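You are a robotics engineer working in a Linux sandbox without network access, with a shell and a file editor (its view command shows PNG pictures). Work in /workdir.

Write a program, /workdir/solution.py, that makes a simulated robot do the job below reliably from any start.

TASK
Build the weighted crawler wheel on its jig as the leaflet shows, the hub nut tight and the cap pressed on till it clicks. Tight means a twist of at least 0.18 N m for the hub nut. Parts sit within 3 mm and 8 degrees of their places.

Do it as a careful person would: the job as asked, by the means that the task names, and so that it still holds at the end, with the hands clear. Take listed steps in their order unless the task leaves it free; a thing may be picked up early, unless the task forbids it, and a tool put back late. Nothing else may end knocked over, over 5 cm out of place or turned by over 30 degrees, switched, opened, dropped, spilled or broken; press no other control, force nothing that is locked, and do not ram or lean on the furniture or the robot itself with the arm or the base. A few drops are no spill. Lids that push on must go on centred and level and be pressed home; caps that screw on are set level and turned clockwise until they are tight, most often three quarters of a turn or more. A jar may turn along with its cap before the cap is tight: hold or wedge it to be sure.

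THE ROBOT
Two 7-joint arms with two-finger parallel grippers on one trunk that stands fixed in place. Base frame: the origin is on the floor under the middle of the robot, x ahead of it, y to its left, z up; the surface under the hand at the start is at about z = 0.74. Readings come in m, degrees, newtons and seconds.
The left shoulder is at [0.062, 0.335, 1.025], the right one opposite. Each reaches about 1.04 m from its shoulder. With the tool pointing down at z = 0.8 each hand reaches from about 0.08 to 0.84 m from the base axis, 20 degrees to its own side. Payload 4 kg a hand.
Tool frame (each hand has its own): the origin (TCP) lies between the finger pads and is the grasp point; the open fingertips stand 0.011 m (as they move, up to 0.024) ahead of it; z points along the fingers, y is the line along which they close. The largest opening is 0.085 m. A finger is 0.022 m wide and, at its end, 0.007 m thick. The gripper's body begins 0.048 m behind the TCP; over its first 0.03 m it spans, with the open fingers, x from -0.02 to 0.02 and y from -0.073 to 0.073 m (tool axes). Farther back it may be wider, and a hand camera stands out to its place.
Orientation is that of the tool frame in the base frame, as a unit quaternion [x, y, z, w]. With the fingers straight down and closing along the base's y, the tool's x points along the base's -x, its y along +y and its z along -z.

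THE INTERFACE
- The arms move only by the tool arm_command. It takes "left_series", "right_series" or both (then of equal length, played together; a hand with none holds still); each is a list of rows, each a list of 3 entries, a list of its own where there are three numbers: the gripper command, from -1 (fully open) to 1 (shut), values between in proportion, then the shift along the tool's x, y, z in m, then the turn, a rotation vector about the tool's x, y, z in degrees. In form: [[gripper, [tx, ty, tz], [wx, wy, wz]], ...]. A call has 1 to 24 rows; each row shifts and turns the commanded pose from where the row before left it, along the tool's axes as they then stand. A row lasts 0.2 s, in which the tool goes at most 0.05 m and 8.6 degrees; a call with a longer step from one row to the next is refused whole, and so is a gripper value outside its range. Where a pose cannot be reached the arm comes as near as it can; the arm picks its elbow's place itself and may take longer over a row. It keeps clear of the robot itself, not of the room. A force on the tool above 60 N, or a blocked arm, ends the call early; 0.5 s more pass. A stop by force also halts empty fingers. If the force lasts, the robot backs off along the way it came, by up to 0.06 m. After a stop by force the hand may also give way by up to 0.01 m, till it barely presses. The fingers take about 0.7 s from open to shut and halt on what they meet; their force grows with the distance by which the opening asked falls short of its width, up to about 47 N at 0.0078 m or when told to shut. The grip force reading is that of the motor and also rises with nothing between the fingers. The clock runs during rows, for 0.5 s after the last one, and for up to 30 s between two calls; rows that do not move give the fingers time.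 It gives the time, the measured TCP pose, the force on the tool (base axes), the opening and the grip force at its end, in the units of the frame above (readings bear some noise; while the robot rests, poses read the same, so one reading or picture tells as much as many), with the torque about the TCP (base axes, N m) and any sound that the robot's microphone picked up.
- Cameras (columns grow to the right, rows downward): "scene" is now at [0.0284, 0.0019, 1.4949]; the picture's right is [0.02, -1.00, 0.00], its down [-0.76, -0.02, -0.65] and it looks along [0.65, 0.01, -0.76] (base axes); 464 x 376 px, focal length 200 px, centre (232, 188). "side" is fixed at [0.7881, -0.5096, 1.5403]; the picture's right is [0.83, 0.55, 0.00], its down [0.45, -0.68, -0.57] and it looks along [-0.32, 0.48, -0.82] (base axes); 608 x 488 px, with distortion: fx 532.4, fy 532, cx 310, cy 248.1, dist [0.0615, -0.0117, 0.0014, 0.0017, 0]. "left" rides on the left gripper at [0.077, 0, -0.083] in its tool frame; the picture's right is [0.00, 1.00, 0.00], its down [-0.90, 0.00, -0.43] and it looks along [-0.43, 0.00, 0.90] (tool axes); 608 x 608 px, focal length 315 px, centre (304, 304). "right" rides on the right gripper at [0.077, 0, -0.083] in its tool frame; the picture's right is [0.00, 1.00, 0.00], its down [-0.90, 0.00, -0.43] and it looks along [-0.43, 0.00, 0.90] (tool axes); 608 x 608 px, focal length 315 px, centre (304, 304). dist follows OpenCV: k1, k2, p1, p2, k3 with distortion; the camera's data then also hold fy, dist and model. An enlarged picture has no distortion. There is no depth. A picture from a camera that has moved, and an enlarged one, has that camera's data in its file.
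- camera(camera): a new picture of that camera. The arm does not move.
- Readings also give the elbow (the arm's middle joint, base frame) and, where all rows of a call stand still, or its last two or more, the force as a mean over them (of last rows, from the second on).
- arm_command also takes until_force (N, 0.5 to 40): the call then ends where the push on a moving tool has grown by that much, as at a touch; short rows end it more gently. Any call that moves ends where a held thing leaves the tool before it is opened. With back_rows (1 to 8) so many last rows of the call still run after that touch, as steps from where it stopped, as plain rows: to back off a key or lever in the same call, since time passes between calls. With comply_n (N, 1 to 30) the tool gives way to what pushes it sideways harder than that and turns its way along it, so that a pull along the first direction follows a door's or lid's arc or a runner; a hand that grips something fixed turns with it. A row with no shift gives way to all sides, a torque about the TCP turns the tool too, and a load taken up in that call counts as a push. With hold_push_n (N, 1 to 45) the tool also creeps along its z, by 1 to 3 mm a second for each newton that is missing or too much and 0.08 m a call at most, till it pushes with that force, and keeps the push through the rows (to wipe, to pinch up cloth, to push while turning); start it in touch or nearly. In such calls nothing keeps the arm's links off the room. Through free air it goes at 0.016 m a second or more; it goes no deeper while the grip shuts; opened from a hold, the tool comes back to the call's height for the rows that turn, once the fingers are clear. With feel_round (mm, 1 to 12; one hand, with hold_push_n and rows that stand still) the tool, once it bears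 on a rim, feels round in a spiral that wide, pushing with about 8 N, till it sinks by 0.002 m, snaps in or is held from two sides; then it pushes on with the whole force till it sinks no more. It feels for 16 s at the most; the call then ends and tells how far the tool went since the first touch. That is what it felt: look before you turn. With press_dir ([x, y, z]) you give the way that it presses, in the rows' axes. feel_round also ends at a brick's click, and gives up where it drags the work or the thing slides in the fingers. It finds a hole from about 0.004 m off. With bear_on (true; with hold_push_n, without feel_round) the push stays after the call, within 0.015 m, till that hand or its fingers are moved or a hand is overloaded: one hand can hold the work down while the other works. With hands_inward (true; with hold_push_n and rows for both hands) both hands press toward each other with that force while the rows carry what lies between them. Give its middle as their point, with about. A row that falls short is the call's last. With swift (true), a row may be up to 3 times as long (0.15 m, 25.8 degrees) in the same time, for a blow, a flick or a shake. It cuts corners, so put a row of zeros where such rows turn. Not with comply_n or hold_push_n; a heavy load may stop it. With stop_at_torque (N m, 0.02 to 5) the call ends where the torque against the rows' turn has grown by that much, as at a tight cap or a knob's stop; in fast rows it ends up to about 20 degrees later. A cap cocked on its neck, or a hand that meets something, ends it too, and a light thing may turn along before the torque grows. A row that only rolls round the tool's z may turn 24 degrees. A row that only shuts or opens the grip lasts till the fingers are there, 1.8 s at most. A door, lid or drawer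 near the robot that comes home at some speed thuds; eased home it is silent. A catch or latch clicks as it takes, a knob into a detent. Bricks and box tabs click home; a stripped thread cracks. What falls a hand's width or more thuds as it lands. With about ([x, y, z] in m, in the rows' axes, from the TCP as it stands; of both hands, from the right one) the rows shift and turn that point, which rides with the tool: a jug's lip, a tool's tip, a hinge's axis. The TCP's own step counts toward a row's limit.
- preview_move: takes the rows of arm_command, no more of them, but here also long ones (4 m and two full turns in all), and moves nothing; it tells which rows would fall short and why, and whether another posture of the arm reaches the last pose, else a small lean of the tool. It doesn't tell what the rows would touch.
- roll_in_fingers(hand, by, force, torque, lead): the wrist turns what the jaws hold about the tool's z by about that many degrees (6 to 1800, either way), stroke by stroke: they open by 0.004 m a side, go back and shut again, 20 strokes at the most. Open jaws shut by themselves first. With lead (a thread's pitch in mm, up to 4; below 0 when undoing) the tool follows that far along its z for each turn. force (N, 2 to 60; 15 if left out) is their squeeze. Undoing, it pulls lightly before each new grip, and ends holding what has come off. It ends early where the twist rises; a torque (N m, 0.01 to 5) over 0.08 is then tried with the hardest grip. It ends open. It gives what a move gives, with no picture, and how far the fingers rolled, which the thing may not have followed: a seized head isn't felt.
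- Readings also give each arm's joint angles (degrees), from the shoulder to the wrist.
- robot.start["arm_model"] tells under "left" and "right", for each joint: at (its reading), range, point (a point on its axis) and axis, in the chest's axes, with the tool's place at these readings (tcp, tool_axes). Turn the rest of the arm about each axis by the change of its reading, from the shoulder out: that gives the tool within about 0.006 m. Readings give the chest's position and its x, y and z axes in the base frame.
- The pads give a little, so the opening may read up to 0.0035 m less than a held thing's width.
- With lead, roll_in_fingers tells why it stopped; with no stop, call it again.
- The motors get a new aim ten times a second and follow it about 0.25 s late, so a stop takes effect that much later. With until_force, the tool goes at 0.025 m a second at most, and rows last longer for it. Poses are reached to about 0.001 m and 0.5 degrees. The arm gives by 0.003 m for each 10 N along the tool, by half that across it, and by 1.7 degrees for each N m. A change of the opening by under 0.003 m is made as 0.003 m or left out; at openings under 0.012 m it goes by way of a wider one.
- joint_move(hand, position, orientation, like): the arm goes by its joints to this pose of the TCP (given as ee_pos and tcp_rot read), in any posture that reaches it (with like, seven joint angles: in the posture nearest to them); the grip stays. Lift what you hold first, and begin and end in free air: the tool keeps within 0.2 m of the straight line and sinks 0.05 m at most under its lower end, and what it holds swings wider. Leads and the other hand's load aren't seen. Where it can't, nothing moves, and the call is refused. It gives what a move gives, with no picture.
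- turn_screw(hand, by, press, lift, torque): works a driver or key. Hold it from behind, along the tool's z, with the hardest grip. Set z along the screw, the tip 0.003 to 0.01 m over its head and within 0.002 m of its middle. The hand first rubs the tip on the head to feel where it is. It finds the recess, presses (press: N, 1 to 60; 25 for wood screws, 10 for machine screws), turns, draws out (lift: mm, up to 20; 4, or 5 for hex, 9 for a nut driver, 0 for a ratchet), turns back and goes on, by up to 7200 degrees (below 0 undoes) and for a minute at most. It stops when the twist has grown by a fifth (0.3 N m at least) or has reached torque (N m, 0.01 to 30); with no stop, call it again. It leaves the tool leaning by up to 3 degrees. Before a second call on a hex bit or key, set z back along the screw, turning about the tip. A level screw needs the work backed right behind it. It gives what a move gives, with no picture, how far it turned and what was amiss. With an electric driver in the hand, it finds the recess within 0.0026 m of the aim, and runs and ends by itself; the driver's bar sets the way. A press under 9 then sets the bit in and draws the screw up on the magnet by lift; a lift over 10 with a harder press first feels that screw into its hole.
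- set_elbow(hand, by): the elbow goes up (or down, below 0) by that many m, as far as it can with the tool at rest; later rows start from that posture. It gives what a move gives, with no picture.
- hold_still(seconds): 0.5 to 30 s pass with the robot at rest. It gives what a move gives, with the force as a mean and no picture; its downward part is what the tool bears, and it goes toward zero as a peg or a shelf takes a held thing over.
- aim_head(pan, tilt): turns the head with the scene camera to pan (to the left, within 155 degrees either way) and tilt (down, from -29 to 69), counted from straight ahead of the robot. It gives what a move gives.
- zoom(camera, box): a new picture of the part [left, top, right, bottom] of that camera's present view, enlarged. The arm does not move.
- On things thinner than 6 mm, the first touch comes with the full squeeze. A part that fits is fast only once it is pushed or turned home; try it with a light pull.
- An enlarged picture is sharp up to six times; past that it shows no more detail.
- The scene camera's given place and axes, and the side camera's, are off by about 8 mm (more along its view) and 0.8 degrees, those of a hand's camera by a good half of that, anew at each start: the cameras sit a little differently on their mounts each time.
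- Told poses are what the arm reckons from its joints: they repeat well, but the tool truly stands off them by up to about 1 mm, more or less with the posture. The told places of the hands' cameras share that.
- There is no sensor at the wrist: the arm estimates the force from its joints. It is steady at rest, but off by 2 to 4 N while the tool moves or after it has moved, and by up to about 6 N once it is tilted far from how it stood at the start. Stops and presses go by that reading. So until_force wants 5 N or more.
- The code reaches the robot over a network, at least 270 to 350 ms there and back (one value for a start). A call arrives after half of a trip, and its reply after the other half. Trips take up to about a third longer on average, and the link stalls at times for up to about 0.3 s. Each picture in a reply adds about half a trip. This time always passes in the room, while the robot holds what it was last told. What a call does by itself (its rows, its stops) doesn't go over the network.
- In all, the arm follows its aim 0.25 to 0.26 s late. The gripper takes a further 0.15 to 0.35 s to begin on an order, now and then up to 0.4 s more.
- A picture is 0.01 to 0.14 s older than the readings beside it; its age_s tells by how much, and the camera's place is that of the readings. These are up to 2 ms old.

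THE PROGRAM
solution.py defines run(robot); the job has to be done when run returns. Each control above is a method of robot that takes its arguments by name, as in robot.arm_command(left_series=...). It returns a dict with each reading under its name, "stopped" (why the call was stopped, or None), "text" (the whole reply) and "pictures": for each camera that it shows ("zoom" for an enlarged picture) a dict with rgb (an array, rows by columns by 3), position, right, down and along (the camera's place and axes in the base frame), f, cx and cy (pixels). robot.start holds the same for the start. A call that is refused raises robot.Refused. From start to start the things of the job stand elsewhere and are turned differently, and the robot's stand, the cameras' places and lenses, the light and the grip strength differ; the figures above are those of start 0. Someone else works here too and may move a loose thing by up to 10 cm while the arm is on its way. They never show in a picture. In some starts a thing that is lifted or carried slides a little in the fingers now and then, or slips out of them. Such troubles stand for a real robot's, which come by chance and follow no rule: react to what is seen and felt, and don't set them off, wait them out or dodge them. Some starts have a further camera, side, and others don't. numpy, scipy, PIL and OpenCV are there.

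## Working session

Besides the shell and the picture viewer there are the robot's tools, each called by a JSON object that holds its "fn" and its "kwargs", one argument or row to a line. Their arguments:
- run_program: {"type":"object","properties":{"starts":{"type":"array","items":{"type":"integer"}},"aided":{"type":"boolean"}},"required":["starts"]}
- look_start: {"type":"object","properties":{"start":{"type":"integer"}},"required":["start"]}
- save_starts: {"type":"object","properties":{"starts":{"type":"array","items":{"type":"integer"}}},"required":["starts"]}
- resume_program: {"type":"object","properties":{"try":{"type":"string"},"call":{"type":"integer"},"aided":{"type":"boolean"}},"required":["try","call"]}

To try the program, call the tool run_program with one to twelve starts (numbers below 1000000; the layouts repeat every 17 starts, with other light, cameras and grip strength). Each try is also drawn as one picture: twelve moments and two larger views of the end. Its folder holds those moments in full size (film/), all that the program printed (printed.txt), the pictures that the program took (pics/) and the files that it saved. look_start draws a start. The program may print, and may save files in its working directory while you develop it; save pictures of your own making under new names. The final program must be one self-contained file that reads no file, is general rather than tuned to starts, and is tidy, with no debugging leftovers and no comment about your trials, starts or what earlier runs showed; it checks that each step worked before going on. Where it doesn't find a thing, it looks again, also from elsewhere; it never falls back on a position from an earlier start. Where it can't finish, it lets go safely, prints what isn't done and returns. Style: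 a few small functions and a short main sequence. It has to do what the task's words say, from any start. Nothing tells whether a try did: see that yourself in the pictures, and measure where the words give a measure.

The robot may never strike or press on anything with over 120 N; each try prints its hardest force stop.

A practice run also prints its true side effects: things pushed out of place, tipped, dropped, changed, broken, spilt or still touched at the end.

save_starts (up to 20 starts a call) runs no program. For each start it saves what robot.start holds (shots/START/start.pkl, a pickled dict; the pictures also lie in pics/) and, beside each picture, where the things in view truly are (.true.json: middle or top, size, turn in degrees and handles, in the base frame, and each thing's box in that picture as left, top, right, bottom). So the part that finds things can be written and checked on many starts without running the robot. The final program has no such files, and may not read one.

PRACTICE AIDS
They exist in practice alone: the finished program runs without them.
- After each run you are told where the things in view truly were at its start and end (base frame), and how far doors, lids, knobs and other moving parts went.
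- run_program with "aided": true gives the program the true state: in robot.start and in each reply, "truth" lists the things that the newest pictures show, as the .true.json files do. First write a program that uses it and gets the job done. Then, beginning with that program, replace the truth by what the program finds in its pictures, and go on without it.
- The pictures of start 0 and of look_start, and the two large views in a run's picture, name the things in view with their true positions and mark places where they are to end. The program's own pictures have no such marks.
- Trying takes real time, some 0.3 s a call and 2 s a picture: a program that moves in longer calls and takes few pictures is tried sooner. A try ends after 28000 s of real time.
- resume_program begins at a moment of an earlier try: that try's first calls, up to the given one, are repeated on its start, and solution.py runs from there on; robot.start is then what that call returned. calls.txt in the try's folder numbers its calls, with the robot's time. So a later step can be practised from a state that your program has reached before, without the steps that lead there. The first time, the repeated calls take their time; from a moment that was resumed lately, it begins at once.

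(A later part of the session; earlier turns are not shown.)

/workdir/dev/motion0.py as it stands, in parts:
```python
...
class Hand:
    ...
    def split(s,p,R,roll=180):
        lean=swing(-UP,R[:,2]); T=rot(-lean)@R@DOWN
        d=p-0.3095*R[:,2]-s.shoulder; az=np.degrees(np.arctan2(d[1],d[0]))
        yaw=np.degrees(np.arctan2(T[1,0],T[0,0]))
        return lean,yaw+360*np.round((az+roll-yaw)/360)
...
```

```bash
cd /workdir; python3 - <<'E'
import glob,os
from PIL import Image, ImageDraw
size=260
im=Image.new('RGB',(6*size,3*size))
num=lambda f:int(os.path.basename(f).split('_')[0])
for i,s in enumerate(range(74,86)):
    fs=sorted(glob.glob(f'runs/026_start{s}/pics/*zoom.png'),key=num)
    p=Image.open(fs[-1]).convert('RGB').resize((size,size)); ImageDraw.Draw(p).text((3,3),f'{s} last close-up',fill=(255,255,0)); im.paste(p,(i%6*size,i//6*size))
fs=sorted(glob.glob('runs/026_start77/pics/*.png'),key=num)
full=[i for i,f in enumerate(fs) if 'zoom' not in f and num(f)>90]
print([os.path.basename(fs[i]) for i in full])
for c,k in enumerate([-2,-1,0,1,4,5]):
    f=fs[full[0]+k]; p=Image.open(f).convert('RGB').resize((size,size)); ImageDraw.Draw(p).text((3,3),'77 '+os.path.basename(f),fill=(255,255,0)); im.paste(p,(c*size,2*size))
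im.save('/tmp/m.png')
E
```

```text
['205_left.png', '538_right.png', '548_right.png']
```

View /tmp/m.png

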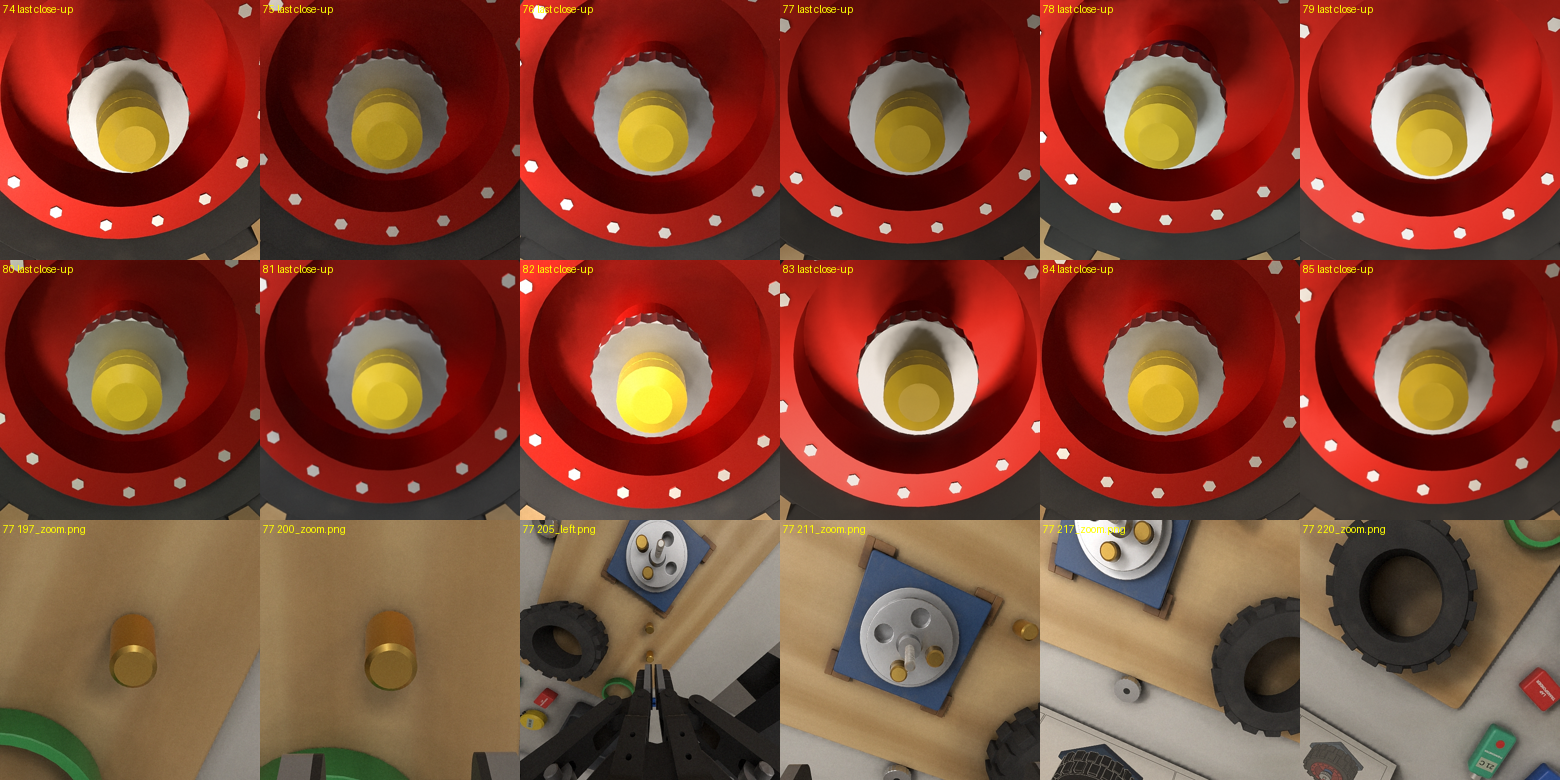

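View /workdir/runs/026_start85/film.png

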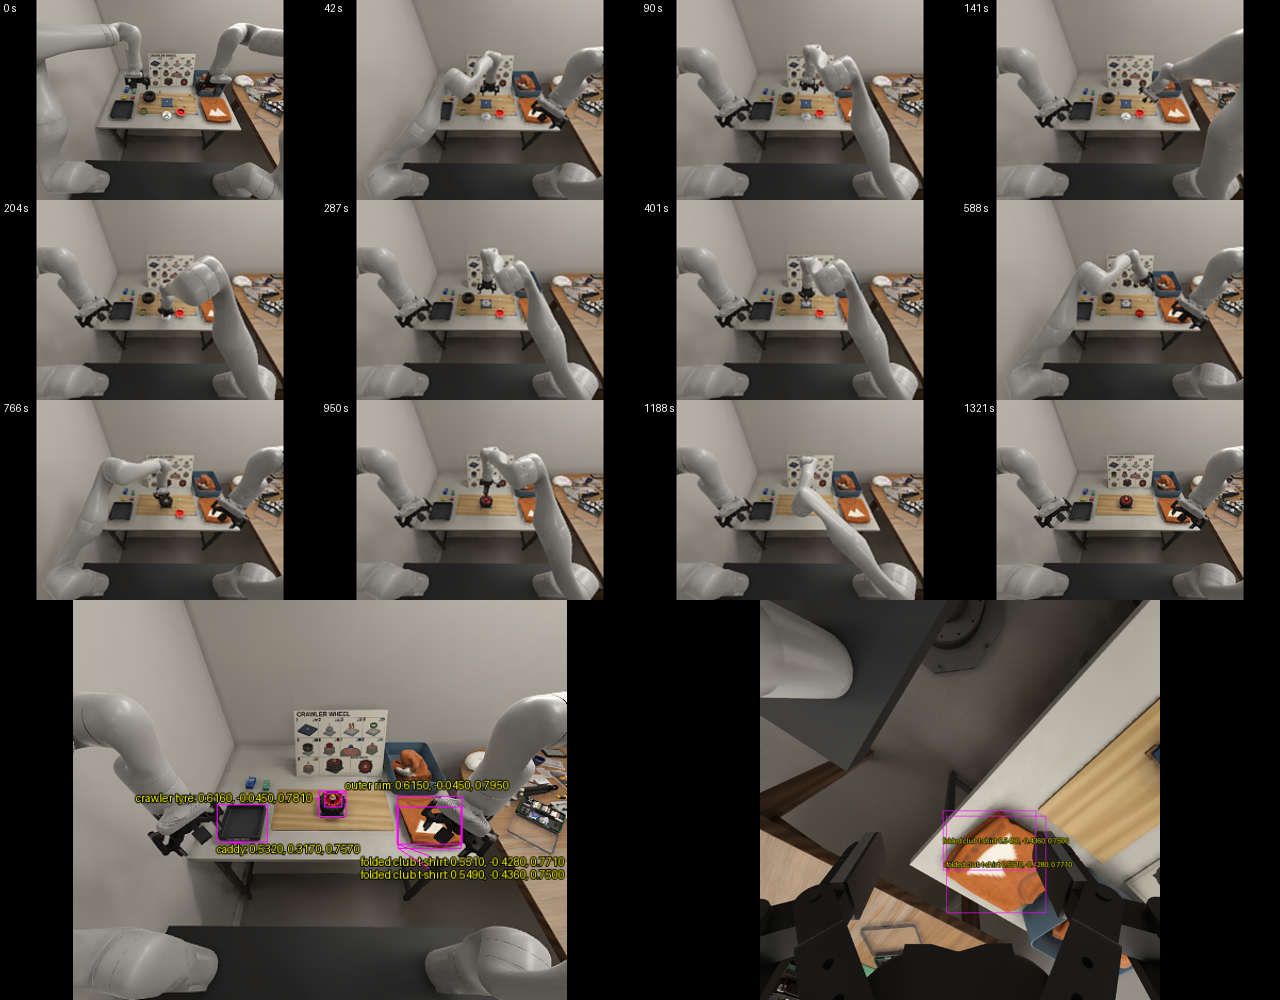

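{"fn": "run_program", "kwargs": {
  "starts": [86,87,88,89,90]
}}

```text
start 86: the program ran to its end; ended at 1432 s after 597 calls; force stops 0; side effects: none; picture: runs/027_start86/film.png
truly, at the start (base frame, m): inner rim middle [0.454, 0.156, 0.779], turned 77.0 degrees; brass weight middle [0.441, 0.023, 0.751], turned -23.0 degrees; brass weight middle [0.605, -0.141, 0.757], turned 68.0 degrees; brass weight middle [0.696, 0.137, 0.751], turned -118.0 degrees; brass weight middle [0.667, -0.125, 0.757], turned 66.0 degrees; green lock ring middle [0.477, 0.334, 0.753], turned -114.0 degrees; crawler tyre middle [0.615, 0.26, 0.768], turned -90.0 degrees; outer rim middle [0.461, -0.095, 0.757], turned 99.0 degrees; hub washer middle [0.683, -0.009, 0.747], turned 118.0 degrees; hub nut middle [0.643, 0.097, 0.751], turned -24.0 degrees; hub cap middle [0.648, -0.093, 0.752], turned -161.0 degrees; transponder middle [0.615, 0.41, 0.748], turned -102.0 degrees; caddy middle [0.482, 0.467, 0.757], turned -90.0 degrees; thermometer middle [0.699, 0.41, 0.749], turned -84.0 degrees; stopwatch middle [0.621, 0.487, 0.748], turned -82.0 degrees; wheel jig middle [0.565, 0.105, 0.755], turned -90.0 degrees
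truly, at the end (base frame, m): inner rim middle [0.566, 0.106, 0.789], turned -1.0 degrees; brass weight middle [0.584, 0.106, 0.771], turned -23.0 degrees; brass weight middle [0.566, 0.087, 0.771], turned -132.0 degrees; brass weight middle [0.547, 0.106, 0.771], turned 30.0 degrees; brass weight middle [0.566, 0.125, 0.771], turned 67.0 degrees; green lock ring middle [0.564, 0.105, 0.777], turned -10.0 degrees; crawler tyre middle [0.566, 0.105, 0.781], turned 172.0 degrees; outer rim middle [0.566, 0.106, 0.795], turned 58.0 degrees; hub washer middle [0.566, 0.106, 0.802], turned 133.0 degrees; hub nut middle [0.566, 0.106, 0.811], turned 110.0 degrees; hub cap middle [0.566, 0.106, 0.824], turned 60.0 degrees; folded club t-shirt middle [0.501, -0.278, 0.771], turned -89.0 degrees; folded club t-shirt middle [0.499, -0.286, 0.75], turned -91.0 degrees; caddy middle [0.482, 0.467, 0.757], turned -90.0 degrees; wheel jig middle [0.565, 0.105, 0.755], turned -91.0 degrees; wheel kit board middle [0.565, 0.105, 0.745], turned -90.0 degrees
Trying again: stopped in row 12 (left hand): the held thing left the tool; the commanded pose is now the measured one.
Trying again: stopped in row 4 (left hand): the held thing left the tool; the commanded pose is now the measured one.
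The wheel is built.

start 87: the program ran to its end; ended at 1406 s after 573 calls; force stops 0; side effects: none; picture: runs/027_start87/film.png
truly, at the start (base frame, m): inner rim middle [0.567, 0.141, 0.779], turned -92.0 degrees; brass weight middle [0.798, 0.17, 0.751], turned 46.0 degrees; brass weight middle [0.593, -0.142, 0.757], turned 155.0 degrees; brass weight middle [0.561, 0.027, 0.757], turned 4.0 degrees; brass weight middle [0.532, 0.08, 0.751], turned 73.0 degrees; green lock ring middle [0.606, 0.246, 0.753], turned 146.0 degrees; crawler tyre middle [0.715, 0.26, 0.768], turned -90.0 degrees; outer rim middle [0.72, -0.015, 0.757], turned -90.0 degrees; hub washer middle [0.6, -0.035, 0.749], turned -132.0 degrees; hub nut middle [0.763, 0.116, 0.751], turned 14.0 degrees; hub cap middle [0.732, -0.12, 0.752], turned -154.0 degrees; folded club t-shirt middle [0.601, -0.278, 0.771], turned -89.0 degrees; folded club t-shirt middle [0.599, -0.286, 0.75], turned -91.0 degrees; wheel jig middle [0.665, 0.105, 0.755], turned -90.0 degrees; wheel kit board middle [0.665, 0.105, 0.745], turned -90.0 degrees; caddy middle [0.582, 0.467, 0.757], turned -90.0 degrees
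truly, at the end (base frame, m): inner rim middle [0.665, 0.105, 0.789], turned 176.0 degrees; brass weight middle [0.664, 0.086, 0.771], turned -48.0 degrees; brass weight middle [0.667, 0.123, 0.771], turned 160.0 degrees; brass weight middle [0.684, 0.103, 0.771], turned 90.0 degrees; brass weight middle [0.647, 0.106, 0.771], turned -169.0 degrees; green lock ring middle [0.665, 0.105, 0.777], turned 112.0 degrees; crawler tyre middle [0.665, 0.105, 0.781], turned 168.0 degrees; outer rim middle [0.666, 0.105, 0.795], turned 149.0 degrees; hub washer middle [0.666, 0.105, 0.802], turned -158.0 degrees; hub nut middle [0.665, 0.105, 0.811], turned -58.0 degrees; hub cap middle [0.665, 0.105, 0.824], turned -29.0 degrees; folded club t-shirt middle [0.601, -0.278, 0.771], turned -89.0 degrees; folded club t-shirt middle [0.599, -0.286, 0.75], turned -91.0 degrees; caddy middle [0.582, 0.467, 0.757], turned -90.0 degrees
Trying again: the fingers missed the brass weight.
Trying again: stopped in row 1 (left hand): the held thing left the tool; the commanded pose is now the measured one.
Trying again: stopped in row 4 (left hand): the held thing left the tool; the commanded pose is now the measured one.
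The wheel is built.

start 88: the program ran to its end; ended at 1023 s after 433 calls; force stops 0; side effects: none; picture: runs/027_start88/film.png
truly, at the start (base frame, m): inner rim middle [0.563, 0.22, 0.779], turned -90.0 degrees; brass weight middle [0.612, -0.107, 0.757], turned -7.0 degrees; brass weight middle [0.49, 0.076, 0.751], turned -56.0 degrees; brass weight middle [0.693, 0.111, 0.757], turned 120.0 degrees; brass weight middle [0.57, -0.121, 0.757], turned 149.0 degrees; green lock ring middle [0.491, 0.332, 0.751], turned 12.0 degrees; crawler tyre middle [0.665, 0.26, 0.768], turned -90.0 degrees; outer rim middle [0.636, -0.014, 0.757], turned 116.0 degrees; hub washer middle [0.731, -0.074, 0.748], turned 76.0 degrees; hub nut middle [0.521, -0.034, 0.751], turned -159.0 degrees; hub cap middle [0.718, 0.053, 0.752], turned -23.0 degrees; folded club t-shirt middle [0.551, -0.278, 0.771], turned -89.0 degrees; wheel jig middle [0.615, 0.105, 0.755], turned -90.0 degrees; wheel kit board middle [0.615, 0.105, 0.745], turned -90.0 degrees; folded club t-shirt middle [0.549, -0.286, 0.75], turned -91.0 degrees; caddy middle [0.532, 0.467, 0.757], turned -90.0 degrees
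truly, at the end (base frame, m): inner rim middle [0.616, 0.104, 0.789], turned 179.0 degrees; brass weight middle [0.597, 0.105, 0.771], turned -10.0 degrees; brass weight middle [0.615, 0.086, 0.771], turned -148.0 degrees; brass weight middle [0.635, 0.104, 0.771], turned -92.0 degrees; brass weight middle [0.616, 0.123, 0.771], turned 103.0 degrees; green lock ring middle [0.616, 0.104, 0.777], turned -95.0 degrees; crawler tyre middle [0.616, 0.105, 0.781], turned -76.0 degrees; outer rim middle [0.616, 0.104, 0.795], turned -5.0 degrees; hub washer middle [0.616, 0.104, 0.802], turned 100.0 degrees; hub nut middle [0.616, 0.104, 0.811], turned 107.0 degrees; hub cap middle [0.616, 0.104, 0.824], turned -138.0 degrees; folded club t-shirt middle [0.551, -0.278, 0.771], turned -89.0 degrees; folded club t-shirt middle [0.549, -0.286, 0.75], turned -91.0 degrees; caddy middle [0.532, 0.467, 0.757], turned -90.0 degrees
The wheel is built.

start 89: the program ran to its end; ended at 1052 s after 444 calls; force stops 0; side effects: none; picture: runs/027_start89/film.png
truly, at the start (base frame, m): inner rim middle [0.517, -0.013, 0.779], turned 80.0 degrees; brass weight middle [0.485, -0.131, 0.751], turned -164.0 degrees; brass weight middle [0.603, -0.114, 0.757], turned 143.0 degrees; brass weight middle [0.712, -0.118, 0.757], turned -69.0 degrees; brass weight middle [0.695, 0.045, 0.757], turned -163.0 degrees; green lock ring middle [0.531, 0.332, 0.753], turned -73.0 degrees; crawler tyre middle [0.665, 0.26, 0.768], turned -90.0 degrees; outer rim middle [0.711, -0.017, 0.757], turned 89.0 degrees; hub washer middle [0.496, 0.058, 0.747], turned -31.0 degrees; hub nut middle [0.734, 0.091, 0.749], turned 136.0 degrees; hub cap middle [0.532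, 0.111, 0.752], turned 95.0 degrees; wheel jig middle [0.615, 0.105, 0.755], turned -90.0 degrees; wheel kit board middle [0.615, 0.105, 0.745], turned -90.0 degrees; folded club t-shirt middle [0.551, -0.278, 0.771], turned -89.0 degrees; folded club t-shirt middle [0.549, -0.286, 0.75], turned -91.0 degrees; caddy middle [0.532, 0.467, 0.757], turned -90.0 degrees
truly, at the end (base frame, m): inner rim middle [0.616, 0.105, 0.789], turned -1.0 degrees; brass weight middle [0.597, 0.105, 0.771], turned 104.0 degrees; brass weight middle [0.616, 0.123, 0.771], turned 158.0 degrees; brass weight middle [0.615, 0.085, 0.771], turned -85.0 degrees; brass weight middle [0.634, 0.104, 0.771], turned -105.0 degrees; green lock ring middle [0.614, 0.104, 0.777], turned 44.0 degrees; crawler tyre middle [0.615, 0.104, 0.781], turned 179.0 degrees; outer rim middle [0.616, 0.105, 0.795], turned -2.0 degrees; hub washer middle [0.616, 0.105, 0.802], turned -162.0 degrees; hub nut middle [0.616, 0.105, 0.811], turned 76.0 degrees; hub cap middle [0.616, 0.105, 0.824], turned -71.0 degrees; folded club t-shirt middle [0.551, -0.278, 0.771], turned -89.0 degrees; folded club t-shirt middle [0.549, -0.286, 0.75], turned -91.0 degrees; caddy middle [0.532, 0.467, 0.757], turned -90.0 degrees
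The wheel is built.

start 90: the program ran to its end; ended at 1119 s after 454 calls; force stops 0; side effects: none; picture: runs/027_start90/film.png
truly, at the start (base frame, m): inner rim middle [0.482, 0.233, 0.777], turned -126.0 degrees; brass weight middle [0.739, 0.07, 0.751], turned -135.0 degrees; brass weight middle [0.616, 0.226, 0.757], turned 140.0 degrees; brass weight middle [0.632, -0.046, 0.757], turned -134.0 degrees; brass weight middle [0.685, -0.034, 0.757], turned -12.0 degrees; green lock ring middle [0.507, 0.121, 0.753], turned -179.0 degrees; crawler tyre middle [0.685, 0.337, 0.768], turned -33.0 degrees; outer rim middle [0.655, 0.043, 0.757], turned -173.0 degrees; hub washer middle [0.5, -0.078, 0.748], turned -118.0 degrees; hub nut middle [0.692, 0.128, 0.751], turned -6.0 degrees; hub cap middle [0.54, 0.04, 0.752], turned -20.0 degrees; folded club t-shirt middle [0.551, -0.228, 0.771], turned -89.0 degrees; folded club t-shirt middle [0.549, -0.236, 0.75], turned -91.0 degrees; caddy middle [0.532, 0.517, 0.757], turned -90.0 degrees; wheel jig middle [0.615, 0.155, 0.755], turned -90.0 degrees; wheel kit board middle [0.615, 0.155, 0.745], turned -90.0 degrees
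truly, at the end (base frame, m): inner rim middle [0.616, 0.154, 0.789], turned 90.0 degrees; brass weight middle [0.597, 0.154, 0.771], turned -92.0 degrees; brass weight middle [0.617, 0.173, 0.771], turned 138.0 degrees; brass weight middle [0.635, 0.154, 0.771], turned -134.0 degrees; brass weight middle [0.616, 0.135, 0.771], turned 137.0 degrees; green lock ring middle [0.615, 0.154, 0.777], turned 91.0 degrees; crawler tyre middle [0.616, 0.154, 0.781], turned 67.0 degrees; outer rim middle [0.616, 0.154, 0.795], turned 69.0 degrees; hub washer middle [0.616, 0.155, 0.802], turned 101.0 degrees; hub nut middle [0.616, 0.154, 0.811], turned 141.0 degrees; hub cap middle [0.616, 0.154, 0.824], turned -66.0 degrees; folded club t-shirt middle [0.551, -0.228, 0.771], turned -89.0 degrees; folded club t-shirt middle [0.549, -0.236, 0.75], turned -91.0 degrees; caddy middle [0.532, 0.517, 0.757], turned -90.0 degrees; wheel jig middle [0.616, 0.154, 0.755], turned -91.0 degrees; wheel kit board middle [0.616, 0.155, 0.745], turned -90.0 degrees
The wheel is built.
```

```bash
cd /workdir; md5sum solution.py runs/026_start74/solution.py runs/027_start90/solution.py; grep -n "^import\|^from\|truth\|open(" solution.py; python3 - <<'E'
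import glob,os
from PIL import Image, ImageDraw
size=260
im=Image.new('RGB',(5*size,2*size))
num=lambda f:int(os.path.basename(f).split('_')[0])
def put(f,label,c,r):
    p=Image.open(f).convert('RGB').resize((size,size)); ImageDraw.Draw(p).text((3,3),label,fill=(255,255,0)); im.paste(p,(c*size,r*size))
for i,s in enumerate(range(86,91)):
    put(sorted(glob.glob(f'runs/027_start{s}/pics/*zoom.png'),key=num)[-1],f'{s} last close-up',i,0)
c=0
for s,n in (86,2),(87,3):
    full=[f for f in sorted(glob.glob(f'runs/027_start{s}/pics/*.png'),key=num) if 'zoom' not in f and num(f)>90]
    print(s,[os.path.basename(f) for f in full])
    for f in full[:n]:
        put(f,f'{s} '+os.path.basename(f),c,1); c+=1
im.save('/tmp/m.png')
E
```

```text
a3b876070e934df31ecffee9ac5a5fe5  solution.py
a3b876070e934df31ecffee9ac5a5fe5  runs/026_start74/solution.py
a3b876070e934df31ecffee9ac5a5fe5  runs/027_start90/solution.py
7:import collections
8:import contextlib
9:import functools
10:import itertools
12:import cv2
13:import numpy as np
14:from numpy.linalg import inv, norm
15:from scipy.optimize import least_squares
16:from scipy.spatial.transform import Rotation
86 ['123_left.png', '396_left.png', '643_right.png', '651_right.png']
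87 ['140_left.png', '195_left.png', '489_left.png', '619_left.png', '628_left.png']
```

View /tmp/m.png

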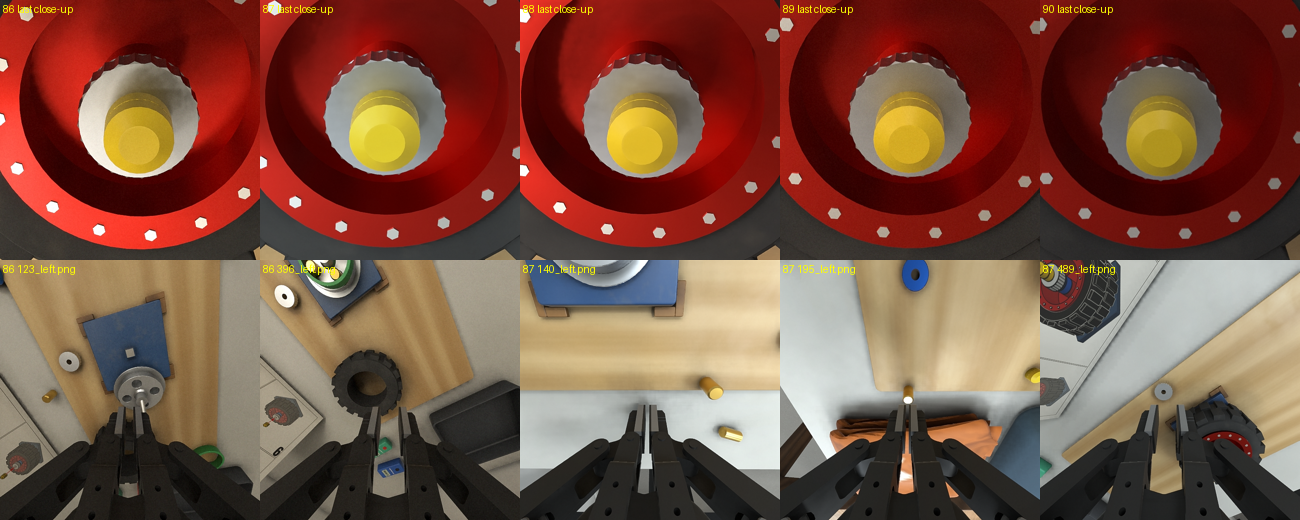

